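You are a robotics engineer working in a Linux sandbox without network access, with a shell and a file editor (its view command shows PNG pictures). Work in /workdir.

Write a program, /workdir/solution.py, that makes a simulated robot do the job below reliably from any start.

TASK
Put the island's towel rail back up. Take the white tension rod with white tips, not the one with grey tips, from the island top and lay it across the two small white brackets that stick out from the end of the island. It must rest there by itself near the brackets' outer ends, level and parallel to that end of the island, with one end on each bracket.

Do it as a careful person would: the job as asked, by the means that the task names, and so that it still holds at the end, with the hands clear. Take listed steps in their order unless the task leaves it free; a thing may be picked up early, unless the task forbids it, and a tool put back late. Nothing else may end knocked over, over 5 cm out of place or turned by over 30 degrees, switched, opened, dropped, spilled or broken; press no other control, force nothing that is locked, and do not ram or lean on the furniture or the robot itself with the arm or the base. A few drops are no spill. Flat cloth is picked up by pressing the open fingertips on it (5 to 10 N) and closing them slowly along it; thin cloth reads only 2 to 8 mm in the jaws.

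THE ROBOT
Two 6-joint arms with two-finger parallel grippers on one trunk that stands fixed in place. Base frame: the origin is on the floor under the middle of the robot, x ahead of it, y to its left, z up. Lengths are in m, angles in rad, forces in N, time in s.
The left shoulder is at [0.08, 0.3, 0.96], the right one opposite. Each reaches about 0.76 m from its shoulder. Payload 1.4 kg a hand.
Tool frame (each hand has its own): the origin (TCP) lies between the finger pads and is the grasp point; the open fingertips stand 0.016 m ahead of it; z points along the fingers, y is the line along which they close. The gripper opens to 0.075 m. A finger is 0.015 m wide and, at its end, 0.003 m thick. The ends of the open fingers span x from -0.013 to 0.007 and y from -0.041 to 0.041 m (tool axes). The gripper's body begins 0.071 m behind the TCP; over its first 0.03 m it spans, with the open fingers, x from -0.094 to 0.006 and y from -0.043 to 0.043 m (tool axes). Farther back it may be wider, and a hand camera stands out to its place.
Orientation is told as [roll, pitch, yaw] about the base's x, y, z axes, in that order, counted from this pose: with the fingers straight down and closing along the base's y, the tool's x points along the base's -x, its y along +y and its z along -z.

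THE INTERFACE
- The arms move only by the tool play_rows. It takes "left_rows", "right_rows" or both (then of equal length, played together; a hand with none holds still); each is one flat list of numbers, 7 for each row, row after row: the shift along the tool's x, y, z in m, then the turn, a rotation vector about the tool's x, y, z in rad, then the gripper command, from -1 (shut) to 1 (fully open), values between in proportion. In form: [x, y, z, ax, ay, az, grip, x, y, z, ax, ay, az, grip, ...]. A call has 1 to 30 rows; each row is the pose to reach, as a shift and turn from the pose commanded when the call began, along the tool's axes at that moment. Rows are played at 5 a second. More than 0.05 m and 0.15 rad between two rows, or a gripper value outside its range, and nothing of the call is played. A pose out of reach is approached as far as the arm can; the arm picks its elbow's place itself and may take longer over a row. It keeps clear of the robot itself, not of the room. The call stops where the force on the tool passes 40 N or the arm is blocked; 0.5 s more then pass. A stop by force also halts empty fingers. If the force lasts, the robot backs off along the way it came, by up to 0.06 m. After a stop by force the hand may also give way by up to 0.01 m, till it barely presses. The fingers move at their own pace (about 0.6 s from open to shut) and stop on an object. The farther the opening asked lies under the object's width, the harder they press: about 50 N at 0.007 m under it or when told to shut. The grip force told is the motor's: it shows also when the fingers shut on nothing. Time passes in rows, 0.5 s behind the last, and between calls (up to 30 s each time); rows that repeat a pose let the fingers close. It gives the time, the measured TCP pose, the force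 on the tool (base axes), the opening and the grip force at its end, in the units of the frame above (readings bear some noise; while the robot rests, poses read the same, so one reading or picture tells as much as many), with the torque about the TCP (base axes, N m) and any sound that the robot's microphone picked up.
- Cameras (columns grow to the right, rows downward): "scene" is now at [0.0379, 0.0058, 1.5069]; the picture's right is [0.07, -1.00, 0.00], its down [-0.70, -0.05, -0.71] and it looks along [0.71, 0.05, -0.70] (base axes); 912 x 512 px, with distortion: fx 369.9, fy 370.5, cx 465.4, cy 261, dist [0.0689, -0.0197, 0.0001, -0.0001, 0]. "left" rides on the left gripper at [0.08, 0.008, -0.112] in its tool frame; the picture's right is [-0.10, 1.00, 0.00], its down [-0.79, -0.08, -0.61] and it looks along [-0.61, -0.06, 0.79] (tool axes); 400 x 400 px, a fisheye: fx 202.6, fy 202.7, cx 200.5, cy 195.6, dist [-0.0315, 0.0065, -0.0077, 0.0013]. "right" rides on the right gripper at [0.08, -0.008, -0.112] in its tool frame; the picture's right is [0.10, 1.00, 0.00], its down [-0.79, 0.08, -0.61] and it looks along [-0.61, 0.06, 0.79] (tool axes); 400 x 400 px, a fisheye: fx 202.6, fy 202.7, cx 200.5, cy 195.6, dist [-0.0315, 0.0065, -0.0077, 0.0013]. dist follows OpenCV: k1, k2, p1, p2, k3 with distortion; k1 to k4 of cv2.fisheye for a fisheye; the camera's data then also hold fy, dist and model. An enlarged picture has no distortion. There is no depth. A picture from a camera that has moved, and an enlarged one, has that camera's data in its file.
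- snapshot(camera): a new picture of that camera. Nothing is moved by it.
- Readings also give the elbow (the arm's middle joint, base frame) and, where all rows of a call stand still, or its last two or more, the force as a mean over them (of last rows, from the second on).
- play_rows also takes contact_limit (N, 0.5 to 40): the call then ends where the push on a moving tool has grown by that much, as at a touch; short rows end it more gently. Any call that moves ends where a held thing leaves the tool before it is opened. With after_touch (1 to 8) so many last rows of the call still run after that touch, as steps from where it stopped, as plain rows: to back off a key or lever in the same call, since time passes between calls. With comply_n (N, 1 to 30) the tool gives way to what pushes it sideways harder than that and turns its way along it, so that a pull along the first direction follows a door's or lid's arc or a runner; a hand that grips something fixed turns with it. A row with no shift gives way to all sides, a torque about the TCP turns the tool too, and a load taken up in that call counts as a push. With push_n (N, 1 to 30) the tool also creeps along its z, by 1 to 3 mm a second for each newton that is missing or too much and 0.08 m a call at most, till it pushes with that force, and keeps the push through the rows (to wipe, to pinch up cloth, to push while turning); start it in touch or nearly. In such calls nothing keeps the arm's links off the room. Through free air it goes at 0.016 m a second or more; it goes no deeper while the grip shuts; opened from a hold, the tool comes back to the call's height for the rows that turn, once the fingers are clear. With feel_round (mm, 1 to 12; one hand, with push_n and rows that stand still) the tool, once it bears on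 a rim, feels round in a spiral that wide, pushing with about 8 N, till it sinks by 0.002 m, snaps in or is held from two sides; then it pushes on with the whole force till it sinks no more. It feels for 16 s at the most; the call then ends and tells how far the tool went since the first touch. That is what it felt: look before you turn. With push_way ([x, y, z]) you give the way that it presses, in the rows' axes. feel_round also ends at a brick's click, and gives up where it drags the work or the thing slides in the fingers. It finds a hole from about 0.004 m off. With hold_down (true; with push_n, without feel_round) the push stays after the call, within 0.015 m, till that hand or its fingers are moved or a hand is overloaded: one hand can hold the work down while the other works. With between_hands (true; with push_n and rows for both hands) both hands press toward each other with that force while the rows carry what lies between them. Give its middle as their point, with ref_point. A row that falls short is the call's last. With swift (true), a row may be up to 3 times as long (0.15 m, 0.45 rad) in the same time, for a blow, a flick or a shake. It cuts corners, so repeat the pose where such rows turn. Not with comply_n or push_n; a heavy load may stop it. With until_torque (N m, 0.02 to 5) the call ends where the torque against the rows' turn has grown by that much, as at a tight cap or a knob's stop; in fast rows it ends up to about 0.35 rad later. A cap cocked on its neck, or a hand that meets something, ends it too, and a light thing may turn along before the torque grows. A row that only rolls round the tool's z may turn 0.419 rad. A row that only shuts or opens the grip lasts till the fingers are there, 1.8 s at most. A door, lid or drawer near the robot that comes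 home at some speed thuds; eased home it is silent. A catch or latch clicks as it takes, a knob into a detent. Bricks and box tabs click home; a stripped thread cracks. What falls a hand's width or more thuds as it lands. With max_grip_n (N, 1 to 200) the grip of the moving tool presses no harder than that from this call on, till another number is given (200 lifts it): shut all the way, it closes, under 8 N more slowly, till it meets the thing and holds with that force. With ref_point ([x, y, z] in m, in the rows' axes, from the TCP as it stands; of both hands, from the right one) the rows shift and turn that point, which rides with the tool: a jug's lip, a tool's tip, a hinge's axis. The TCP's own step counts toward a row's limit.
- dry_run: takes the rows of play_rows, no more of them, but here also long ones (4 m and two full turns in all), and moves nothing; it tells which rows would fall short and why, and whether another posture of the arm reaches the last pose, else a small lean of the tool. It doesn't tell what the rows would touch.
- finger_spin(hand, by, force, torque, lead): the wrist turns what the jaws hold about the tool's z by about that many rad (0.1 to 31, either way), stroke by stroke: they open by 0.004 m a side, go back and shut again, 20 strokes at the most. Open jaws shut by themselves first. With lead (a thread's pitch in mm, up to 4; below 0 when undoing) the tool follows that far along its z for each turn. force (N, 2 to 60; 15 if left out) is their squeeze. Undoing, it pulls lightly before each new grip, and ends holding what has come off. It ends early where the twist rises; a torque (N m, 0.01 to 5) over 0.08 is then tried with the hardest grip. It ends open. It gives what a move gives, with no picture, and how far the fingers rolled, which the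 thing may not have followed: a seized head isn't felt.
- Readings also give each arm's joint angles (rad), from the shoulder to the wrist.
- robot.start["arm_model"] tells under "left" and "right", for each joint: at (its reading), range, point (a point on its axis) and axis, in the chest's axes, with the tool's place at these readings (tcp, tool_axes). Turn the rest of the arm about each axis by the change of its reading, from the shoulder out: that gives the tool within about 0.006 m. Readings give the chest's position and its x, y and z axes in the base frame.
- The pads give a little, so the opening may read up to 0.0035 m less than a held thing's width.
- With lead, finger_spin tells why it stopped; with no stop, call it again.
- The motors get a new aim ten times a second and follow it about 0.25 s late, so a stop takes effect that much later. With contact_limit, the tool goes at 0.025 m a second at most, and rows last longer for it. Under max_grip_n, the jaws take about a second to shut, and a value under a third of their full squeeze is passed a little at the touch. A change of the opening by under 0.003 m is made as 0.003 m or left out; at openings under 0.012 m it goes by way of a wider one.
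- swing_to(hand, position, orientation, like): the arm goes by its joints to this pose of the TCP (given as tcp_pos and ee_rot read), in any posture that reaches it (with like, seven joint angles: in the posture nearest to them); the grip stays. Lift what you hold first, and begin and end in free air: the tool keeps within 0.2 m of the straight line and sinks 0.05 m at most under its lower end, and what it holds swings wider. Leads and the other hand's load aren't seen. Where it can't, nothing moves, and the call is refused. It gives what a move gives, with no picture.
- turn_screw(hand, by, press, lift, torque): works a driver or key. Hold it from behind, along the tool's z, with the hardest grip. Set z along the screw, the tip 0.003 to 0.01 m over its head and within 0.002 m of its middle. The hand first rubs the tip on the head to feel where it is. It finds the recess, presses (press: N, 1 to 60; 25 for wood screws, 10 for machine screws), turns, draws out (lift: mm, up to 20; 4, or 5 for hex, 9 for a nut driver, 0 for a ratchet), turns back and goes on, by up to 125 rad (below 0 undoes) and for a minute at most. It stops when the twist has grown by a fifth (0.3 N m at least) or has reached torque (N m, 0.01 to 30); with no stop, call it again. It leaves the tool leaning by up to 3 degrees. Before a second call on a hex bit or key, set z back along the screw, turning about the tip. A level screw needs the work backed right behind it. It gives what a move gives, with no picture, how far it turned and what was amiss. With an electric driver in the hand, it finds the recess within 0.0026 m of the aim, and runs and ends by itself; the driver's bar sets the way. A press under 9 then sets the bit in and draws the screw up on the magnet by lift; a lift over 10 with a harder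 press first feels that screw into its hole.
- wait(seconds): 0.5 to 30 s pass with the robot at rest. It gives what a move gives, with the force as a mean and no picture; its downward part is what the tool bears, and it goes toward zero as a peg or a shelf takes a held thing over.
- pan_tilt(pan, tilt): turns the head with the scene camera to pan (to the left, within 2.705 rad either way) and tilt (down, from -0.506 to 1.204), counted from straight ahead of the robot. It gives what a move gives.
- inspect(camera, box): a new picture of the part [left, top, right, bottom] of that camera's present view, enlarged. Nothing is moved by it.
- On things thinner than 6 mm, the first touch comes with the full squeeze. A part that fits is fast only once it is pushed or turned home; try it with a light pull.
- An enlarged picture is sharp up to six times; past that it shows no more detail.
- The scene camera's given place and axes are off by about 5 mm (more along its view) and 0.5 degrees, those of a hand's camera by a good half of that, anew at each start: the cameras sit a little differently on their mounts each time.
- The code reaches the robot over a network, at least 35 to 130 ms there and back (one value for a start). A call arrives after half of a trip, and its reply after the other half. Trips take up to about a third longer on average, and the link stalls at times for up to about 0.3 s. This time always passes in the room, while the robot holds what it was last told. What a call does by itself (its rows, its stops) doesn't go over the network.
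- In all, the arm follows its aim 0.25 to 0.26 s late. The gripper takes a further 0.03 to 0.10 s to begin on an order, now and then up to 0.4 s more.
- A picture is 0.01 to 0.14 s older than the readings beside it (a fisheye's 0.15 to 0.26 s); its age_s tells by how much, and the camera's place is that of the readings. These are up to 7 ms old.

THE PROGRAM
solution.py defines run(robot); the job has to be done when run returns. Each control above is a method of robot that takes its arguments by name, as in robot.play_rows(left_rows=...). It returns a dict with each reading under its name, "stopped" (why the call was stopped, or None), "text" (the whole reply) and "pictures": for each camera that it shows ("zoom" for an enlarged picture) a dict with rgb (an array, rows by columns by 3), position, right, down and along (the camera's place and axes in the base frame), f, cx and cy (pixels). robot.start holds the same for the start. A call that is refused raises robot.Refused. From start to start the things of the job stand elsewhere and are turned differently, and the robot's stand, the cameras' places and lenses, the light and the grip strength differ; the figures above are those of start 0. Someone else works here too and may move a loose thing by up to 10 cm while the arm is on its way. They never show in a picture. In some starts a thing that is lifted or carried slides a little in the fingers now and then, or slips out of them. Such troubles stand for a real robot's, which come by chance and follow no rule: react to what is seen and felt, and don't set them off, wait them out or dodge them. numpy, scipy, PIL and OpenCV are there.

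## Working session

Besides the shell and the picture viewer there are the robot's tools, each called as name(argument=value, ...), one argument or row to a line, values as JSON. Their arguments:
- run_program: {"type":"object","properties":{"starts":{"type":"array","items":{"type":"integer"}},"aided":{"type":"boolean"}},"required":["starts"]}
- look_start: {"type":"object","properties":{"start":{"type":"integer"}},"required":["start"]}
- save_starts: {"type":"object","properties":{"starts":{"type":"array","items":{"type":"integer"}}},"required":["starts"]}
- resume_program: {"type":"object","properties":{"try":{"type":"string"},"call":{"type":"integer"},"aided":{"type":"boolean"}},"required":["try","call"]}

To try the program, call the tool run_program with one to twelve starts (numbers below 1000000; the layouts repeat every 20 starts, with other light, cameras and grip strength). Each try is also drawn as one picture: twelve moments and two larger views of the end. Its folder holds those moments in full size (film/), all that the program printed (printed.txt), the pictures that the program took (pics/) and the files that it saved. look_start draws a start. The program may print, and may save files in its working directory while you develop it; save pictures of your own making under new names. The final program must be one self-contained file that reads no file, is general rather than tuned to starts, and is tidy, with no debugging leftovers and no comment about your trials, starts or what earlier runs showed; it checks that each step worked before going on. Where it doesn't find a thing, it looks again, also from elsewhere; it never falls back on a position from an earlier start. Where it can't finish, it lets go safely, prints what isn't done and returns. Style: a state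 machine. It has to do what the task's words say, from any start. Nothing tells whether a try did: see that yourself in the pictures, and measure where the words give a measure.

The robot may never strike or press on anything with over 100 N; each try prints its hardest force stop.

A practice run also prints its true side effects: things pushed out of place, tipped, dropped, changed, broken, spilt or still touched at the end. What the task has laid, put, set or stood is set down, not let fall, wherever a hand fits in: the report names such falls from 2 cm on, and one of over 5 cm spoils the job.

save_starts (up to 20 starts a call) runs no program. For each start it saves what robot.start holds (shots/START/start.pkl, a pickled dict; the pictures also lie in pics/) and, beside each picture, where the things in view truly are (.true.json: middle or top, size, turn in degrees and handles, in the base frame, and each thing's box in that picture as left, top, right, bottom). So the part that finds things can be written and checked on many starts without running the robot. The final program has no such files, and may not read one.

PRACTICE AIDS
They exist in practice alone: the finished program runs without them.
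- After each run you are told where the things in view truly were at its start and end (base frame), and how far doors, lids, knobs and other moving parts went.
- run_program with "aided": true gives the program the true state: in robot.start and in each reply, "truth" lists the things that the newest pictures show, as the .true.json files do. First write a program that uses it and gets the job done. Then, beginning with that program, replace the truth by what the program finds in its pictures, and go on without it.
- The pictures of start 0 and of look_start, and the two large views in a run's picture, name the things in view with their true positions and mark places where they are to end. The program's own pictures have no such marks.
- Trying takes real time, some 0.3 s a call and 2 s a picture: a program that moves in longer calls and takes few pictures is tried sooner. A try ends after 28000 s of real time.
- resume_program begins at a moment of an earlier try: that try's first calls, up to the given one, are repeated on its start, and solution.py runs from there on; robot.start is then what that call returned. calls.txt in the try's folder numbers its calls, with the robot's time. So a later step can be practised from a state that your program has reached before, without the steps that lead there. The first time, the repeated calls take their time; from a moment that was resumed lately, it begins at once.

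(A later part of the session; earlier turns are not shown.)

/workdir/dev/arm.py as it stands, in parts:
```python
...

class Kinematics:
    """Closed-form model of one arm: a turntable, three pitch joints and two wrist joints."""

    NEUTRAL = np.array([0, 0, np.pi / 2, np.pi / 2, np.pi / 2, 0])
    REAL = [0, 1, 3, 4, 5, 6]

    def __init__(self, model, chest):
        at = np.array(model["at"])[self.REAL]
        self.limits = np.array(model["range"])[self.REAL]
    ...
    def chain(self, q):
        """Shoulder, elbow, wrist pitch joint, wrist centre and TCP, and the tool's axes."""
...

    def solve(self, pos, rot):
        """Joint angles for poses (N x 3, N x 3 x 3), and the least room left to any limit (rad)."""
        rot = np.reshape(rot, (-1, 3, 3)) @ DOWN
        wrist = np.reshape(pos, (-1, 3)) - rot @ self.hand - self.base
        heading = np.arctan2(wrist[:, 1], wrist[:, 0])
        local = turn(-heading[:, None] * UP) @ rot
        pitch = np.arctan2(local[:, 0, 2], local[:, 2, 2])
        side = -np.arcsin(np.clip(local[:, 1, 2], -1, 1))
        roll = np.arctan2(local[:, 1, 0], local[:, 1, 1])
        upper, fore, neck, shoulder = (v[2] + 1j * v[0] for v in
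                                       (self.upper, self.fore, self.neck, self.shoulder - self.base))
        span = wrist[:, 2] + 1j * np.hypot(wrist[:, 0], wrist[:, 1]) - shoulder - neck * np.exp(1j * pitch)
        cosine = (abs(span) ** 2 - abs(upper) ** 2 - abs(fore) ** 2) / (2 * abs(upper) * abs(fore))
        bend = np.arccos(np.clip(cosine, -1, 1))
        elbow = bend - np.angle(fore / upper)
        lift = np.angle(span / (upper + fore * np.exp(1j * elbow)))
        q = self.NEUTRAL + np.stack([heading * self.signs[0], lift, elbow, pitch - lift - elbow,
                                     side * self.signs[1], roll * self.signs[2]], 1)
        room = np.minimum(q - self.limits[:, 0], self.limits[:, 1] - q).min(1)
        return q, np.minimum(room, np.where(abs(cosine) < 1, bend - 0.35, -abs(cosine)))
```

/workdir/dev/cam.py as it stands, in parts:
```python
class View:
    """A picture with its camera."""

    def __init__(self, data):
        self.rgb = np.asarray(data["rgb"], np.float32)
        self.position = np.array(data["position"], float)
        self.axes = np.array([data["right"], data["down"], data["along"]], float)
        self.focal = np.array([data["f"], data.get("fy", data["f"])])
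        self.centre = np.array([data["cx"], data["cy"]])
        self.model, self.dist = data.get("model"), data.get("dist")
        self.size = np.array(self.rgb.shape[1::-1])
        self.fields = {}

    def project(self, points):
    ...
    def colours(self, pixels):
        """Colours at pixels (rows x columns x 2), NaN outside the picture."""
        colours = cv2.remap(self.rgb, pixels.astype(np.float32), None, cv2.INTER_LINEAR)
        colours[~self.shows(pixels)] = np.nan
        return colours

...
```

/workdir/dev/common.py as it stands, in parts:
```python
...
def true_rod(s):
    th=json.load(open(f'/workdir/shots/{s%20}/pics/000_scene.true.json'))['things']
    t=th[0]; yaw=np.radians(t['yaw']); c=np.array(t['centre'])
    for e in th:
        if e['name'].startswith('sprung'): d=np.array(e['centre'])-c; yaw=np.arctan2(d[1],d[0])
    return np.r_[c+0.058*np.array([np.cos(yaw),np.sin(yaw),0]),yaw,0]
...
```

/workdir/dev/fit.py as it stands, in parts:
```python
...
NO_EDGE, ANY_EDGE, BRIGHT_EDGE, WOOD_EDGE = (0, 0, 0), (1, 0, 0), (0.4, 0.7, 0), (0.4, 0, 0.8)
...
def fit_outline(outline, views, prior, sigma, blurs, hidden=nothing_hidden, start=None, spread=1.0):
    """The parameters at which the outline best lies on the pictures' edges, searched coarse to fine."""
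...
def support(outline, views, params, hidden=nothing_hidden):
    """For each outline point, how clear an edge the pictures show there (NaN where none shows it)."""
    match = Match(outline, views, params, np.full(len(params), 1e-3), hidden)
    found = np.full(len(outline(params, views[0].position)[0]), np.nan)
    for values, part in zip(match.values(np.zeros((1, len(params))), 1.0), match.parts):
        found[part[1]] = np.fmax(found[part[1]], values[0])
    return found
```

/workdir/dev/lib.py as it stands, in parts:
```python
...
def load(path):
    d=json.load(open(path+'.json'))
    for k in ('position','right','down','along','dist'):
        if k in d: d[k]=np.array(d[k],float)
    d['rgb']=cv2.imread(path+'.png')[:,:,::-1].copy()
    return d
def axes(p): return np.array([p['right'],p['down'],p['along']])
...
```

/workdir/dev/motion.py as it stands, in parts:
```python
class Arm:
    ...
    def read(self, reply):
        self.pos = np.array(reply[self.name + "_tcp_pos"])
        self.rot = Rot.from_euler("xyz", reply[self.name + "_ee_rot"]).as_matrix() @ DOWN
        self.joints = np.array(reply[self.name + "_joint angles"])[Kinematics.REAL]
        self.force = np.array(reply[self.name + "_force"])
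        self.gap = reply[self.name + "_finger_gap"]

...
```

View /workdir/view/a.png

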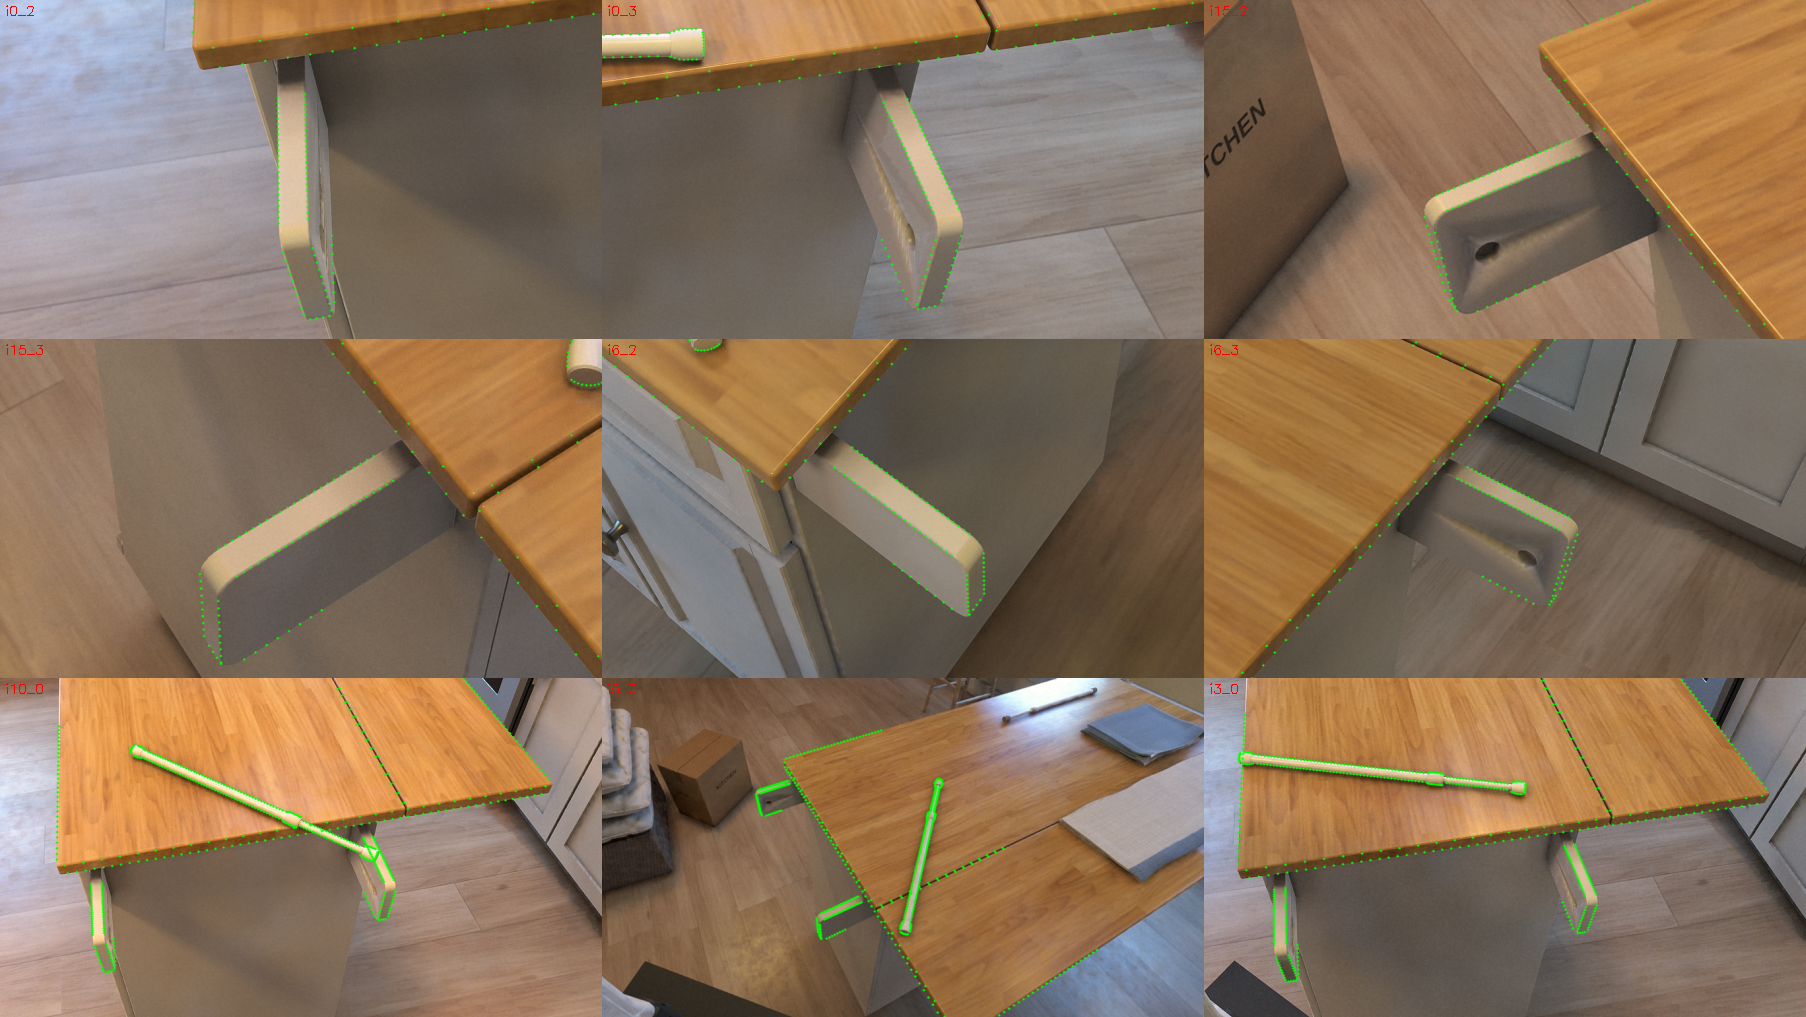

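```bash
cd /workdir; mkdir -p parts; cat > parts/a_head.py <<'EOF'
"""Lays the white-tipped tension rod across the two brackets on the island's end.

The head camera finds the island, its brackets and the rod by fitting their outlines to picture edges.
One hand picks the rod up, guided by its own camera, and sets it down under the head camera's eye.
"""
import cv2
import numpy as np
from scipy.spatial.transform import Rotation

# The island, in its own frame: x runs in from the top's end, y to the left from midway between the brackets.
TOP_Z, TOP_UNDERSIDE_Z = 0.921, 0.9005
TOP_LEFT, TOP_RIGHT, TOP_SEAM = 0.2359, -0.4715, -0.245
BRACKET_Y, BRACKET_HALF_WIDTH, BRACKET_END = 0.1936, 0.0072, -0.0945
BRACKET_Z, BRACKET_UNDERSIDE_Z = 0.875, 0.7906
REST_X = BRACKET_END + 0.023

# The rod. Its profile runs from the thick end: from, radius, to, radius, number of outline points.
ROD_HALF, CAP_RADIUS, TUBE_RADIUS = 0.2002, 0.0083, 0.006
ROD_PROFILE = [(0.002, 0.0083, 0.0113, 0.0083, 4), (0.0113, 0.0083, 0.0188, 0.0064, 3),
               (0.022, 0.006, 0.263, 0.006, 50),
               (0.2663, 0.0064, 0.2702, 0.008, 3), (0.2702, 0.008, 0.2854, 0.008, 6),
               (0.2854, 0.008, 0.2892, 0.007, 3), (0.292, 0.0041, 0.379, 0.0041, 20),
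               (0.3816, 0.0064, 0.3891, 0.0083, 3), (0.3891, 0.0083, 0.3984, 0.0083, 4)]
BALANCE_POINT = -0.02
LYING_Z, RESTING_Z = TOP_Z + CAP_RADIUS, BRACKET_Z + CAP_RADIUS

# The robot.
FULL_GAP, FINGER_THICKNESS = 0.075, 0.003
FINGERTIP_CORNERS = np.array([[-0.013, 0, 0.016], [0.007, 0, 0.016]])
PARK_JOINTS = np.array([-1.6, -0.05, 1.5, 1.4, np.pi / 2, 0.0])
FINGERS_DOWN = np.diag([-1.0, 1.0, -1.0])
X, Y, UP = np.eye(3)


def unit(vector):
    vector = np.asarray(vector, float)
    return vector / np.linalg.norm(vector, axis=-1, keepdims=True)


def turn(vector):
    return Rotation.from_rotvec(vector).as_matrix()


def turn_about(axis, angle):
    return turn(np.multiply.outer(angle, axis))


def turn_of(matrix):
    return Rotation.from_matrix(matrix).as_rotvec()


def wrap(angle, period=2 * np.pi):
    return (angle + period / 2) % period - period / 2
EOF
python3 - <<'EOF'
s=open('dev/arm.py').read()
s=s[s.index('class Kinematics'):].replace('DOWN','FINGERS_DOWN')
s+='''

def segment_distance(a0, a1, b0, b1):
    """Least distance between segments; the arguments broadcast over their leading axes."""
    u, v, w = a1 - a0, b1 - b0, a0 - b0
    uu, uv, vv, uw, vw = ((p * q).sum(-1) for p, q in ((u, u), (u, v), (v, v), (u, w), (v, w)))
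    s = np.clip((uv * vw - vv * uw) / (uu * vv - uv * uv + 1e-12), 0, 1)
    t = np.clip((uv * s + vw) / (vv + 1e-12), 0, 1)
    s = np.clip((uv * t - uw) / (uu + 1e-12), 0, 1)
    return np.linalg.norm(w + s[..., None] * u - t[..., None] * v, axis=-1)
'''
s=s.replace('''    def solve(self''','''    def capsules(self, q):
        """The arm's bulk as segments with radii; the first three are its base, upper arm and elbow."""
        (shoulder, elbow, pitch, wrist, tcp), rot = self.chain(q)
        hand = np.array([[-0.043, 0, -0.09], [-0.03, -0.05, -0.08], [-0.03, 0.05, -0.08], [-0.003, 0, 0.005],
                         [0.08, 0, -0.115]]) @ rot.T + tcp
        parts = [(self.base - 0.05 * UP, shoulder, 0.05), (shoulder, elbow, 0.04), (elbow, elbow + 0.06 * UP, 0.055),
                 (elbow + 0.055 * UP, pitch, 0.035), (pitch, wrist, 0.045), (wrist, hand[0], 0.035),
                 (hand[1], hand[2], 0.035), (hand[0], hand[3], 0.022), (wrist, hand[4], 0.02)]
        return [np.array(column) for column in zip(*parts)]

    def hides(self, q, eye, points):
        starts, ends, radii = self.capsules(q)
        return (segment_distance(eye, points[:, None], starts, ends) < radii).any(1)

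    def solve(self''')
open('parts/b_kin.py','w').write(s)
EOF
cat > parts/f_plan.py <<'EOF'
HOVER, LIFT = 0.05, 0.035
LEANS = np.radians(np.arange(-20, 41, 5))
ROLLS = np.radians(sorted(np.arange(-45, 45.1, 2.5), key=abs))
ROOM = 0.07


def hand_pose(hold, heading, lean, roll):
    """The tool's pose with the fingertips round a level rod at the point `hold`.

    The hand leans along the rod (toward its camera if positive) and rolls about the rod.
    """
    rod_frame = turn_about(UP, heading) @ turn_about(X, roll)
    leaning = turn_about(Y, -np.asarray(lean)) @ FINGERS_DOWN
    tips_below = -(leaning[..., 2, :] @ FINGERTIP_CORNERS.T).min(-1)
    return hold + rod_frame[..., 2] * (tips_below - 0.006)[..., None], rod_frame @ leaning


def least_roll(model, holds, heading, lean):
    """For each candidate, the smallest roll with which the arm reaches all its holds (NaN if none does)."""
    rolls = np.full(len(lean), np.nan)
    for roll in ROLLS:
        left = np.flatnonzero(np.isnan(rolls))
        if len(left):
            poses = [hand_pose(hold[left], heading[left], lean[left], np.full(len(left), roll)) for hold in holds]
            rolls[left[np.all([model.solve(*pose)[1] > ROOM for pose in poses], 0)]] = roll
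    return rolls


class Plan:
    """How one arm takes the rod and carries it. A stage is (x, y, z of the hold, heading, roll)."""

    def __init__(self, arm, along, lean, facing, stages):
        self.arm, self.along, self.lean, self.facing = arm, along, lean, facing
        self.pick, self.over_edge, self.rest = stages

    def pose(self, stage):
        return hand_pose(stage[:3], stage[3], self.lean, stage[4])

    def route(self):
        """The stages from the lifted rod to the rod over the brackets."""
        return [np.r_[stage[:2], LYING_Z + LIFT, stage[3:]] for stage in (self.pick, self.over_edge, self.rest)]

    def rod(self, stage):
        rod = np.r_[stage[:3], stage[3] + self.facing, 0]
        rod[:3] -= self.along * rod_axis(rod)
        return rod

    def route_is_free(self):
        route = self.route()
        stages = np.vstack([np.linspace(a, b, 12) for a, b in zip(route, route[1:])])
        poses = hand_pose(stages[:, :3], stages[:, 3], np.full(len(stages), self.lean), stages[:, 4])
        joints, room = self.arm.model.solve(*poses)
        if room.min() < 0.02 or abs(np.diff(joints, axis=0)).max() > 0.6:
            return False
        for q, stage in zip(joints, stages):
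            starts, ends, radii = (part[:3] for part in self.arm.model.capsules(q))
            if (segment_distance(*rod_ends(self.rod(stage)), starts, ends) < radii + 0.03).any():
                return False
        return True

    def blindness(self, eye):
        """How much of the resting rod the arm hides from the head camera, its ends counting most."""
        rod = self.rod(self.rest)
        spots = np.array([-0.2, -0.185, -0.15, -0.1, 0.065, 0.09, 0.15, 0.185, 0.2])
        q = self.arm.model.solve(*self.pose(self.rest))[0][0]
        hidden = self.arm.model.hides(q, eye, rod[:3] + spots[:, None] * rod_axis(rod))
        return hidden @ [2, 2, 1, 1, 1, 1, 1, 2, 2] / 13


def plan_transfer(arms, rod, island, eye):
    """The plan with the most upright, best balanced and best seen grasp, or None."""
    along, lean, facing, way = (a.ravel() for a in np.meshgrid(
        np.arange(-0.10, 0.041, 0.02), LEANS, [0, np.pi], [-np.pi / 2, np.pi / 2]))
    pick = rod[:3] + along[:, None] * rod_axis(rod)
    pick_heading, rest_heading = rod[3] + facing, island.heading + way + facing
    rest = island.point([REST_X, 0, RESTING_Z]) + along[:, None] * turn_about(UP, island.heading + way)[..., 0]
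    over_edge = rest + island.rot @ [0.03 - REST_X, 0, LYING_Z + LIFT - RESTING_Z]
    options = []
    for arm in arms:
        rolls = np.array([least_roll(arm.model, [pick, pick + LIFT * UP], pick_heading, lean),
                          least_roll(arm.model, [over_edge], rest_heading, lean),
                          least_roll(arm.model, [rest, rest + (LYING_Z + LIFT - RESTING_Z) * UP], rest_heading, lean)])
        cost = ((rolls[0] / 0.2) ** 2 + (rolls[1] / 0.8) ** 2 + (rolls[2] / 0.2) ** 2 + (lean / 0.55) ** 2
                + ((along - BALANCE_POINT) / 0.06) ** 2 + 0.2 * abs(wrap(rest_heading - pick_heading)))
        for i in np.argsort(cost)[:min(40, np.isfinite(cost).sum())]:
            final = pick_heading[i] + wrap(rest_heading[i] - pick_heading[i])
            stages = (np.r_[pick[i], pick_heading[i], rolls[0, i]], np.r_[over_edge[i], final, rolls[1, i]],
                      np.r_[rest[i], final, rolls[2, i]])
            plan = Plan(arm, along[i], lean[i], facing[i], stages)
            options.append((cost[i] + 4 * plan.blindness(eye), plan))
    return next((plan for _, plan in sorted(options, key=lambda o: o[0]) if plan.route_is_free()), None)
EOF
cat > dev/t_plan.py <<'EOF'
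exec(open('dev/common.py').read())
for f in ('a_head','b_kin','f_plan'): exec(open(f'parts/{f}.py').read())
def rod_axis(rod): return np.array([np.cos(rod[3]) * np.cos(rod[4]), np.sin(rod[3]) * np.cos(rod[4]), np.sin(rod[4])])
def rod_ends(rod): return rod[:3]-ROD_HALF*rod_axis(rod), rod[:3]+ROD_HALF*rod_axis(rod)
class Isl:
    def __init__(s,x,y,h): s.heading=np.radians(h); s.rot=turn(UP*s.heading); s.o=np.array([x,y,0])
    def point(s,p): return s.o+np.array(p)@s.rot.T
class A: pass
I={0:(.556,-.109,0),1:(.506,-.059,0),2:(.456,-.009,0),3:(.4,.315,45),4:(.4,.315,45),5:(.53,.238,-45),6:(.472,-.109,45),7:(.456,-.059,0),8:(.4,.315,45),9:(.456,-.009,0),10:(.556,-.109,0),11:(.456,-.009,0),12:(.506,-.059,0),13:(.472,-.109,45),14:(.435,.35,45),15:(.53,.167,-45),16:(.456,-.059,0),17:(.506,-.059,0),18:(.456,-.059,0),19:(.506,-.009,0)}
if __name__=='__main__':
  for s in range(20):
    d=pickle.load(open(f'shots/{s}/start.pkl','rb')); arms=[]
    for h in ('left','right'):
        a=A(); a.name=h; a.model=Kinematics(d['arm_model'][h],np.array(d['chest position'])); arms.append(a)
    t=time.time(); eye=d['pictures']['scene']['position']; p=plan_transfer(arms,true_rod(s),Isl(*I[s]),eye)
    if p is None: print(s,None); continue
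    print(s,p.arm.name,'along %.2f lean %.0f rolls'%(p.along,np.degrees(p.lean)),np.degrees([p.pick[4],p.over_edge[4],p.rest[4]]),'turn %.0f blind %.2f t %.1f'%(np.degrees(p.rest[3]-p.pick[3]),p.blindness(eye),time.time()-t))
EOF
python3 dev/t_plan.py
```

```text
0 right along -0.04 lean 40 rolls [-17.5 -15.    0. ] turn 9 blind 0.08 t 0.1
1 left along 0.00 lean 40 rolls [ 2.5 17.5  0. ] turn -32 blind 0.00 t 0.1
2 left along 0.02 lean 35 rolls [5.  2.5 0. ] turn -38 blind 0.08 t 0.1
3 left along -0.04 lean 10 rolls [2.5 0.  0. ] turn 19 blind 0.00 t 0.1
4 left along -0.02 lean 10 rolls [12.5  0.   0. ] turn 11 blind 0.00 t 0.1
5 left along -0.04 lean 25 rolls [-5.  0.  0.] turn 46 blind 0.62 t 0.1
6 left along -0.04 lean 30 rolls [ 0.  0. -5.] turn -54 blind 0.08 t 0.1
7 right along -0.02 lean -20 rolls [12.5  0.   0. ] turn -4 blind 0.08 t 0.1
8 left along -0.02 lean 10 rolls [2.5 0.  0. ] turn 0 blind 0.00 t 0.1
9 right along 0.00 lean 35 rolls [ 5.  -2.5  0. ] turn 112 blind 0.00 t 0.1
10 right along 0.00 lean 40 rolls [ -2.5 -15.    0. ] turn 44 blind 0.08 t 0.1
11 right along 0.00 lean 30 rolls [-5. -5.  0.] turn 28 blind 0.00 t 0.1
12 right along -0.02 lean 35 rolls [ -5. -10.   0.] turn 50 blind 0.00 t 0.1
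13 left along -0.04 lean 35 rolls [5. 0. 0.] turn 1 blind 0.08 t 0.1
14 left along 0.02 lean 40 rolls [-20.   0.   0.] turn -105 blind 0.08 t 0.1
15 right along -0.08 lean 40 rolls [0. 0. 0.] turn 44 blind 0.31 t 0.1
16 right along -0.02 lean 35 rolls [-5.  0.  0.] turn 46 blind 0.00 t 0.1
17 right along 0.04 lean 40 rolls [ 5. -5.  0.] turn 85 blind 0.15 t 0.1
18 left along -0.06 lean 40 rolls [0. 0. 0.] turn -63 blind 0.08 t 0.1
19 right along 0.00 lean 25 rolls [  0.  -17.5   0. ] turn 89 blind 0.00 t 0.1
```

```bash
cd /workdir; python3 - <<'EOF'
s=open('dev/cam.py').read()
s=s.replace('''    """A picture with its camera."""

    def __init__(self, data):''','''    """A picture with its camera. mount_error is a turn and a shift that correct the camera's given pose."""

    def __init__(self, data, mount_error=np.zeros(6)):''')
s=s.replace('np.array(data["position"], float)','data["position"] + mount_error[3:]').replace('np.array([data["right"], data["down"], data["along"]], float)','np.array([data["right"], data["down"], data["along"]]) @ turn(mount_error[:3]).T')
open('parts/c_view.py','w').write(s+'\n\n'+open('dev/fit.py').read())
EOF
cat > parts/d_island.py <<'EOF'
def woodiness(colours):
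    return (colours[..., 0] - colours[..., 2]) / (colours.sum(-1) + 30)


def level_grid(origin, heading, xs, ys):
    rot = turn_about(UP, heading)
    return np.asarray(origin, float) + xs[:, None, None] * rot[:, 0] + ys[None, :, None] * rot[:, 1]


class Island:
    def __init__(self, x, y, heading):
        self.origin, self.heading, self.rot = np.array([x, y, 0]), heading, turn_about(UP, heading)

    def point(self, local):
        return self.origin + np.asarray(local, float) @ self.rot.T

    def local(self, points):
        return (points - self.origin) @ self.rot

    def is_over_top(self, points):
        local = self.local(points)
        return (local[..., 0] > 0) & (local[..., 1] < TOP_LEFT) & (local[..., 1] > TOP_RIGHT)


def strip_mean(sums, cell, x0, x1, y0, y1):
    """For each cell of a summed-area table, the mean over a rectangle beside it (NaN if little of it is seen)."""
    rows, columns = (np.arange(n - 1) for n in sums.shape[:2])
    r0, r1 = (np.clip(rows + round(x / cell), 0, len(rows)) for x in (x0, x1))
    c0, c1 = (np.clip(columns + round(y / cell), 0, len(columns)) for y in (y0, y1))
    band = sums[r1] - sums[r0]
    total, seen = np.moveaxis(band[:, c1] - band[:, c0], -1, 0)
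    return np.where(seen > 0.3 * (x1 - x0) * (y1 - y0) / cell ** 2, total / np.maximum(seen, 1), np.nan)


def search_island(view):
    """A rough place of the island, from the end and the two sides of its wooden top, or None."""
    cell, band, depth = 0.008, 0.032, 0.28
    xs, ys = np.arange(0.1, 1.5, cell), np.arange(-1.2, 1.2, cell)
    best, island = 0.1, None
    for heading in np.radians(np.arange(-90, 91, 2.5)):
        grid = level_grid(TOP_Z * UP, heading, xs, ys)
        wood = woodiness(view.colours(view.project(grid)))
        sums = cv2.integral(np.dstack([np.nan_to_num(wood), np.isfinite(wood)]).astype(np.float64))
        borders = [((0, band, TOP_RIGHT, TOP_LEFT), (-band, 0, TOP_RIGHT, TOP_LEFT)),
                   ((0, depth, TOP_LEFT - band, TOP_LEFT), (0, depth, TOP_LEFT, TOP_LEFT + band)),
                   ((0, depth, TOP_RIGHT, TOP_RIGHT + band), (0, depth, TOP_RIGHT - band, TOP_RIGHT))]
        steps = np.nan_to_num([strip_mean(sums, cell, *inner) - strip_mean(sums, cell, *outer)
                               for inner, outer in borders])
        score = steps.mean(0) + steps.min(0)
        if score.max() > best:
            best, island = score.max(), Island(*grid[np.unravel_index(score.argmax(), score.shape)][:2], heading)
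    return island


def island_outline(params, eye):
    """Edges of the brackets (their tops first) and of the top. params: x, y, heading, the camera's mount error."""
    island = Island(*params[:3])
    eye_y = island.local(eye)[1]
    tops, lines = [], []
    for middle in (BRACKET_Y, -BRACKET_Y):
        for side in (1, -1):
            y, low = middle + side * BRACKET_HALF_WIDTH, BRACKET_UNDERSIDE_Z
            tops.append(([-0.045 + 0.04 * side, y, BRACKET_Z], [-0.045 - 0.04 * side, y, BRACKET_Z], 24, BRIGHT_EDGE))
            lines.append(([BRACKET_END, y, BRACKET_Z - 0.012], [BRACKET_END, y, low + 0.012], 10, ANY_EDGE))
            lines.append(([BRACKET_END + 0.012, y, low], [-0.04, y, low], 8,
                          ANY_EDGE if side * (eye_y - y) > 0.08 else NO_EDGE))
    for z, count, kind in ((TOP_UNDERSIDE_Z, 60, WOOD_EDGE), (TOP_Z - 0.0043, 30, BRIGHT_EDGE)):
        lines.append(([0, TOP_LEFT - 0.01, z], [0, TOP_RIGHT + 0.01, z], count, kind))
    for y, side in ((TOP_LEFT, 1), (TOP_RIGHT, -1)):
        x0, x1, rim, seam = 0.155 + 0.145 * side, 0.155 - 0.145 * side, TOP_Z - 0.0013, TOP_SEAM - 0.002 * side
        z = TOP_UNDERSIDE_Z if side * (eye_y - y) > 0 else rim
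        lines += [([x0, y, z], [x1, y, z], 30, WOOD_EDGE), ([x0, seam, rim], [x1, seam, rim], 15, BRIGHT_EDGE)]
    starts, ends, counts, kinds = zip(*tops, *lines)
    points = island.point(np.vstack([np.linspace(*line) for line in zip(starts, ends, counts)]))
    tangents = np.repeat(unit(np.subtract(ends, starts)), counts, 0) @ island.rot.T
    return (points - eye - params[6:]) @ turn(params[3:6]) + eye, tangents, np.repeat(kinds, counts, 0)


def fit_island(rough, overview, close_ups):
    """The island and the camera's mount error, or None if the brackets aren't seen where they belong."""
    prior = np.r_[rough.point([0.008, 0, 0])[:2], rough.heading, np.zeros(6)]
    sigma = [0.014, 0.014, 0.025, 0.007, 0.007, 0.007, 0.005, 0.005, 0.006]
    params = fit_outline(island_outline, [overview], prior, sigma, (6, 3, 1.5))
    params = fit_outline(island_outline, [overview, *close_ups], prior, sigma, (3, 1.5, 1), start=params, spread=0.2)
    bracket_tops = np.nan_to_num(support(island_outline, close_ups, params)[:96]).reshape(2, -1)
    return (Island(*params[:3]), params[3:]) if bracket_tops.mean(1).min() > 0.3 else None
EOF
cat > parts/e_rod.py <<'EOF'
def rod_axis(rod):
    """A rod is (x, y, z of its middle, heading, slope); its axis points to the thin end."""
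    return np.array([np.cos(rod[3]) * np.cos(rod[4]), np.sin(rod[3]) * np.cos(rod[4]), np.sin(rod[4])])


def rod_at(middle, axis):
    return np.r_[middle, np.arctan2(axis[1], axis[0]), np.arcsin(axis[2])]


def rod_points(rod, along):
    return rod[:3] + np.multiply.outer(along, rod_axis(rod))


def rod_ends(rod):
    return rod_points(rod, [-ROD_HALF, ROD_HALF])


def sample_profile():
    columns = []
    for s0, r0, s1, r1, count in ROD_PROFILE:
        t = (np.arange(count) + 0.5) / count
        columns.append([s0 + t * (s1 - s0) - ROD_HALF, r0 + t * (r1 - r0), np.full(count, (r1 - r0) / (s1 - s0))])
    return np.hstack(columns)


PROFILE_ALONG, PROFILE_RADIUS, PROFILE_SLOPE = sample_profile()


def rod_outline(rod, eye):
    """The rod's silhouette as seen from the eye: its two sides and the rims of its two ends."""
    axis = rod_axis(rod)
    eye_along = (eye - rod[:3]) @ axis
    to_eye = eye - rod[:3] - eye_along * axis
    toward = unit(to_eye)
    across = np.cross(axis, toward)
    sine = np.clip((PROFILE_SLOPE * (eye_along - PROFILE_ALONG) + PROFILE_RADIUS) / np.linalg.norm(to_eye), -1, 1)
    points, tangents, seen = [], [], []
    for side in (1, -1):
        radial = np.outer(side * np.sqrt(1 - sine ** 2), across) + np.outer(sine, toward)
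        points.append(rod_points(rod, PROFILE_ALONG) + PROFILE_RADIUS[:, None] * radial)
        tangents.append(side * (axis + PROFILE_SLOPE[:, None] * radial))
        seen.append(abs(sine) < 0.9)
    angles = np.linspace(-0.9, 0.9, 9)[:, None]
    for end in (-1, 1):
        bulge = -np.sign(end * eye_along - ROD_HALF) * toward
        points.append(rod_points(rod, end * ROD_HALF) + 0.0079 * (np.sin(angles) * across + np.cos(angles) * bulge))
        tangents.append(end * (np.sin(angles) * bulge - np.cos(angles) * across))
        seen.append(np.ones(len(angles)))
    return np.vstack(points), np.vstack(tangents), np.outer(np.hstack(seen), BRIGHT_EDGE)


def fit_rod(views, guess, sigma, blurs, hidden=nothing_hidden):
    """The rod near a guess, and how clearly it is seen. sigma: along, across, up, heading, slope."""
    frame = turn_about(UP, guess[3])

    def placed(offset):
        return guess + np.r_[frame @ offset[:3], offset[3:]]

    rod = placed(fit_outline(lambda offset, eye: rod_outline(placed(offset), eye), views, np.zeros(5), sigma, blurs,
                             hidden))
    found = support(rod_outline, views, rod, hidden)
    return rod, np.nansum(found) / max(np.isfinite(found).sum(), 30)


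def pale_lines(view, island):
    """Thin pale lines on the island's top, each as a level rod that lies somewhere along it."""
    span = np.arange(-0.62, 0.62, 0.004)
    found = []
    for heading in np.radians(np.arange(0, 180, 2.0)):
        grid = level_grid(island.point([0.3, -0.11, LYING_Z]), heading, span, span)
        wood = np.nan_to_num(woodiness(view.colours(view.project(grid))))
        ridge = np.clip(np.minimum(np.roll(wood, 4, 1), np.roll(wood, -4, 1)) - wood, 0, 0.2)
        line = cv2.blur((ridge * island.is_over_top(grid)).astype(np.float32), (1, 60))
        for _ in range(3):
            row, column = np.unravel_index(line.argmax(), line.shape)
            found.append((line[row, column], np.r_[grid[row, column], heading, 0]))
            line[:, max(column - 8, 0):column + 9] = 0
    found.sort(key=lambda item: -item[0])
    lines = []
    for strength, rod in found:
        if strength > max(0.04, 0.4 * found[0][0]) and all(
                segment_distance(rod[:3], rod[:3], *rod_ends(other)) > 0.04 for other in lines):
            lines.append(rod)
    return lines[:4]


def rod_on_line(view, line):
    """The rod that best fits a line on the top, slid along it and either way round."""
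    sigma, fits = [0.004, 0.005, 0.001, 0.02, 0.003], []
    for flip in (0, np.pi):
        rod = fit_rod([view], line + [0, 0, 0, flip, 0], sigma, (3, 1.5))[0]
        slid = [np.r_[rod_points(rod, shift), rod[3:]] for shift in np.arange(-0.18, 0.18, 0.003)]
        rod = max(slid, key=lambda r: np.nansum(support(rod_outline, [view], r)))
        fits.append(fit_rod([view], rod, np.multiply(sigma, 0.5), (2, 1)))
    return max(fits, key=lambda fit: fit[1])


def tip_brightness(view, rod):
    """The caps' brightness relative to the tube's: near 1 for white tips, much less for grey ones."""
    def brightness(along):
        pixels = view.project(rod_points(rod, along))
        return np.nanmedian(view.colours(pixels[None]).sum(-1))

    cap = np.linspace(ROD_HALF - 0.012, ROD_HALF - 0.004, 7)
    return (brightness(cap) + brightness(-cap)) / 2 / brightness(np.linspace(-0.17, 0.05, 40))
EOF
cat > parts/g_robot.py <<'EOF'
class Head:
    """The scene camera."""

    def __init__(self, robot):
        self.robot, self.mount_error, self.wide = robot, np.zeros(6), None
        self.eye = np.array(robot.start["pictures"]["scene"]["position"])

    def turn_to(self, point):
        self.robot.pan_tilt(pan=float(np.arctan2(point[1], point[0] + 0.045)),
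                            tilt=float(min(np.arctan2(self.eye[2] - point[2], np.hypot(*point[:2]) - 0.03), 1.2)))
        self.mount_error = np.zeros(6)

    def look(self):
        self.wide = View(self.robot.snapshot(camera="scene")["pictures"]["scene"], self.mount_error)
        self.eye = self.wide.position
        return self.wide

    def zoom(self, points, margin):
        """An enlarged picture of the points and a margin (m) round them."""
        pixels = self.wide.project(np.vstack([points + margin * way for way in (X, -X, Y, -Y)]))
        low, high = pixels.min(0), pixels.max(0)
        size = self.wide.size * np.clip(max((high - low) / self.wide.size), 1 / 6, 1)
        corner = np.clip((low + high - size) / 2, 0, self.wide.size - size)
        reply = self.robot.inspect(camera="scene", box=[int(round(v)) for v in (*corner, *(corner + size))])
        return View(reply["pictures"]["zoom"], self.mount_error)

    def zoom_on_rod(self, rod, margin):
        """An enlarged picture of each half of the rod."""
        return [self.zoom(rod_points(rod, [0.02 * end, ROD_HALF * end]), margin) for end in (-1, 1)]


class Arm:
    """One arm. `aim` is its commanded pose; pos and rot are where the motors say it has got to."""

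    def __init__(self, robot, name):
        self.robot, self.name = robot, name
        self.model = Kinematics(robot.start["arm_model"][name], np.array(robot.start["chest position"]))
        self.read(robot.start)
        self.aim, self.opening = (self.pos, self.rot), FULL_GAP

    def read(self, reply):
        self.pos = np.array(reply[self.name + "_tcp_pos"])
        self.rot = Rotation.from_euler("xyz", reply[self.name + "_ee_rot"]).as_matrix() @ FINGERS_DOWN
        self.joints = np.array(reply[self.name + "_joint angles"])[Kinematics.REAL]
        self.gap = reply[self.name + "_finger_gap"]

    def play(self, poses, openings=None, **options):
        """Plays poses as rows. Returns why they were stopped, or None."""
        openings = np.broadcast_to(self.opening if openings is None else openings, len(poses))
        for first in range(0, len(poses), 30):
            (pos0, rot0), batch = self.aim, list(zip(poses, openings))[first:first + 30]
            rows = [[*(pos - pos0) @ rot0, *turn_of(rot0.T @ rot), 2 * opening / FULL_GAP - 1]
                    for (pos, rot), opening in batch]
            reply = self.robot.play_rows(**{self.name + "_rows": np.ravel(rows).tolist()}, **options)
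            self.read(reply)
            self.aim, self.opening = batch[-1]
            if reply["stopped"]:
                self.aim = (self.pos, self.rot)
                return reply["stopped"]
        return None

    def swing(self, *postures):
        """Goes through joint postures, starting from the commanded one."""
        q0, poses = self.model.solve(*self.aim)[0][0], []
        for q1 in postures:
            count = 1 + int(abs(q1 - q0).sum() / 0.075)
            poses += [self.model.pose(q) for q in np.linspace(q0, q1, count + 1)[1:]]
            q0 = q1
        return self.play(thin_out(poses, self.aim))

    def line(self, pos, rot, step):
        (pos0, rot0), spin = self.aim, turn_of(rot @ self.aim[1].T)
        count = 1 + int(max(np.linalg.norm(pos - pos0), np.linalg.norm(spin) / 4) / step)
        return [(pos0 + t * (pos - pos0), turn(t * spin) @ rot0) for t in np.linspace(0, 1, count + 1)[1:]]

    def shift(self, offset, spin=np.zeros(3), step=0.01, **options):
        """Moves the aim by an offset and a turn (base axes), then rests for a row."""
        poses = self.line(self.aim[0] + offset, turn(spin) @ self.aim[1], step)
        return self.play(poses + poses[-1:], **options)

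    def settle(self, pos, rot, tolerance=0.002, step=0.01):
        """Moves till the readings, not just the aim, are at the pose."""
        for _ in range(4):
            offset, spin = pos - self.pos, turn_of(rot @ self.rot.T)
            if max(np.linalg.norm(offset), np.linalg.norm(spin) / 6) < tolerance:
                break
            stop = self.shift(offset, spin, step)
            if stop:
                return stop
        return None

    def hides(self, eye, points):
        return self.model.hides(self.joints, eye, points)

    def look(self):
        return View(self.robot.inspect(camera=self.name, box=[90, 50, 310, 270])["pictures"]["zoom"])


def thin_out(poses, start, step=0.035):
    """Drops poses as long as neighbours stay within a comfortable row of each other."""
    kept = [start]
    for pose, following in zip(poses, poses[1:]):
        pos, rot = kept[-1]
        if max(np.linalg.norm(following[0] - pos), np.linalg.norm(turn_of(following[1] @ rot.T)) / 4) > step:
            kept.append(pose)
    return kept[1:] + poses[-1:]
EOF
cat > dev/exp1.py <<'EOF'
import pickle
np.set_printoptions(precision=4, suppress=True, linewidth=160)
class Spy:
    def __init__(s, robot): s.r=robot; s.start=robot.start; s.Refused=robot.Refused; s.last=None; s.truth=None; s.n=0
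    def __getattr__(s, name):
        def call(**kw):
            rep=getattr(s.r,name)(**kw); s.n+=1
            if "clock" in rep: s.last=rep
            if rep.get("truth"): s.truth=rep["truth"]
            if rep.get("stopped"): print("  [stop]", s.n, rep["stopped"], {k:v for k,v in rep.items() if 'left' not in k and 'right' not in k and k not in ('text','truth','pictures','chest axes','chest position','stopped','head pan, tilt')})
            return rep
        return call
    def rod(s):
        t=[x for x in s.truth if x['name']=='white-tipped tension rod']; e=[x for x in s.truth if x['name'].startswith('sprung')]
        if not t: return np.full(5,np.nan)
        c=np.array(t[0]['centre'])
        if e: a=unit(np.array(e[0]['centre'])-c)
        else: y=np.radians(t[0]['yaw']); a=np.array([np.cos(y),np.sin(y),0])
        return rod_at(c+0.0557*a,a)
def show(tag, spy, arm):
    print(f"{tag:10s} n{spy.n} pos", arm.pos, "pos-aim", (arm.pos-arm.aim[0])*1e3, "F", spy.last[arm.name+"_force"], "gap", arm.gap, "rod", spy.rod())
def run(robot):
    robot=Spy(robot); log=[]
    arms=[Arm(robot,"left"),Arm(robot,"right")]; head=Head(robot)
    for a in arms:
        a.shift(max(0.99-a.pos[2],0)*UP,step=0.03)
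        a.swing(np.r_[a.joints[0],PARK_JOINTS[1:]],PARK_JOINTS)
    rough=search_island(head.look())
    head.turn_to(rough.point([0.05,0,TOP_Z]))
    head.look()
    over=head.zoom(rough.point([[x,y,TOP_Z] for x in (-0.12,0.25) for y in (TOP_LEFT,TOP_RIGHT)]),0.02)
    close=[head.zoom(rough.point([[-0.11,y,0.8],[0.02,y,TOP_Z]]),0.02) for y in (BRACKET_Y,-BRACKET_Y)]
    island,head.mount_error=fit_island(rough,over,close)
    print("island",island.origin,island.heading,head.mount_error)
    lines=sorted(pale_lines(head.look(),island),key=lambda l:np.hypot(*l[:2]))
    for line in lines:
        v=head.zoom(rod_points(line,[-0.3,0.3]),0.02)
        rod,q=rod_on_line(v,line); print("rod",rod,q,tip_brightness(v,rod),rod-robot.rod())
        if q>0.5: break
    plan=plan_transfer(arms,rod,island,head.eye); arm=plan.arm
    print("plan",arm.name,plan.along,np.degrees([plan.lean,plan.pick[4],plan.rest[4]]))
    pos,rot=plan.pose(plan.pick); back=turn_about(UP,plan.pick[3])@turn_about(X,plan.pick[4])@UP
    q1=arm.model.solve(pos+HOVER*back,rot)[0][0]
    arm.opening=0.045
    arm.swing(np.r_[q1[0],PARK_JOINTS[1:]],q1)
    show("hover",robot,arm)
    seen=rod
    for h,sg,bl in ((0.02,[0.01,0.012,0.008,0.06,0.06],(8,4,2,1)),(0.02,[0.003,0.004,0.005,0.03,0.03],(4,2,1))):
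        arm.shift(np.zeros(3)); v=arm.look()
        seen,q=fit_rod([v],seen,sg,bl); print("hand view",seen-rod,q)
        stage=np.r_[rod_points(seen,plan.along),seen[3]+plan.facing,plan.pick[4]]
        pos,rot=plan.pose(stage)
        arm.settle(pos+h*back,rot); show("near",robot,arm)
    vs=head.zoom_on_rod(rod,0.02)
    r2,q=fit_rod(vs,rod,[0.002,0.002,0.001,0.005,0.003],(3,1.5,1),arm.hides); print("recheck",r2-rod,q)
    print("nominal z",pos[2])
    arm.shift(-0.035*back,step=0.004,contact_limit=6); show("touch",robot,arm); print(robot.last["text"][:900])
    robot.wait(seconds=0.5); arm.read(robot.last); show("waited",robot,arm)
    arm.play([arm.aim]*8,[0.035,0.026,0.018,0.012,0,0,0,0]); show("closed",robot,arm)
    v=arm.look(); held,q=fit_rod([v],seen,[0.003,0.004,0.005,0.03,0.03],(4,2,1)); print("in hand",(rod_points(held,plan.along)-arm.pos)@arm.rot,q)
    vs=head.zoom_on_rod(rod,0.02)
    rod,q=fit_rod(vs,rod,[0.004,0.005,0.001,0.02,0.005],(6,3,1.5,1),arm.hides); print("gripped",rod-robot.rod(),q)
    def inhand(rod): return (rod[:3]-arm.pos)@arm.rot, rod_axis(rod)@arm.rot
    m,a=inhand(rod)
    def expect(): return rod_at(arm.pos+arm.rot@m, arm.rot@a)
    def measure(tag):
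        g=expect(); vs=[head.zoom(rod_ends(g),0.04)]+head.zoom_on_rod(g,0.03)
        r,q=fit_rod(vs,g,[0.008,0.008,0.006,0.05,0.05],(10,5,3,1.5,1),arm.hides); t=robot.rod()
        print(tag,"guess-true",g-t,"fit-true",r-t,round(q,2),"true inhand",*inhand(t))
        log.append(dict(tag=tag,n=robot.n,guess=g,fit=r,true=t,joints=arm.joints,pos=arm.pos,rot=arm.rot,arm=arm.name,island=(*island.origin[:2],island.heading),mount=head.mount_error))
        pickle.dump(log,open("log.pkl","wb")); return r
    measure("lying")
    arm.shift(LIFT*UP); show("lifted",robot,arm)
    route=plan.route()
    def carry(s0,s1):
        ps=[plan.pose(s) for s in np.linspace(s0,s1,80)]
        d=arm.aim[0]-ps[0][0]; w=turn_of(arm.aim[1]@ps[0][1].T)
        ps=[(p+d*(1-t),turn(w*(1-t))@r) for t,(p,r) in zip(np.linspace(0,1,80),ps)]
        ps=thin_out(ps,arm.aim,0.018); return arm.play(ps+ps[-1:])
    carry(route[0],route[1]); show("edge",robot,arm); m,a=inhand(measure("edge"))
    carry(route[1],route[2]); show("out",robot,arm)
    def bring(r,h):
        goal=plan.rod(plan.rest); goal[2]+=h
        spin=np.cross(rod_axis(r),rod_axis(goal))
        p=goal[:3]+turn(spin)@(arm.pos-r[:3])
        arm.settle(p,turn(spin)@arm.rot,0.0015)
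    bring(expect(),0.025); show("above",robot,arm)
    r=measure("above"); m,a=inhand(r); bring(r,0.012)
    r=measure("close"); m,a=inhand(r); bring(r,0.010); show("close",robot,arm)
    for i in range(6):
        st=arm.shift(-0.004*UP,step=0.004); show("down",robot,arm)
        if robot.rod()[2]<RESTING_Z+0.001 and arm.pos[2]-arm.aim[0][2]>0.005: break
    measure("down")
    arm.play([arm.aim]*6,[0.008,0.012,0.016,0.016,0.016,0.016]); show("loose",robot,arm)
    arm.play([arm.aim]*6,[0.02,0.024,0.028,0.032,0.036,0.036]); show("open",robot,arm)
    arm.shift(0.06*UP); show("up",robot,arm)
    robot.wait(seconds=3); head.zoom(rod_ends(plan.rod(plan.rest)),0.04); show("end",robot,arm)
    print("final local",island.local(rod_ends(robot.rod())))
EOF
cat > dev/build.sh <<'EOF'
cd /workdir; python3 - "$@" <<'PY'
import sys,glob
fs=sorted(glob.glob('parts/[a-g]_*.py'))+sys.argv[1:]
open('solution.py','w').write('\n\n\n'.join(open(f).read().strip('\n') for f in fs)+'\n')
PY
python3 -c "import ast;ast.parse(open('/workdir/solution.py').read())"
EOF
sed -i 's/np.arange(-20, 41, 5)/np.arange(-20, 36, 5)/' parts/f_plan.py
bash dev/build.sh dev/exp1.py
```

```text
(no output)
```

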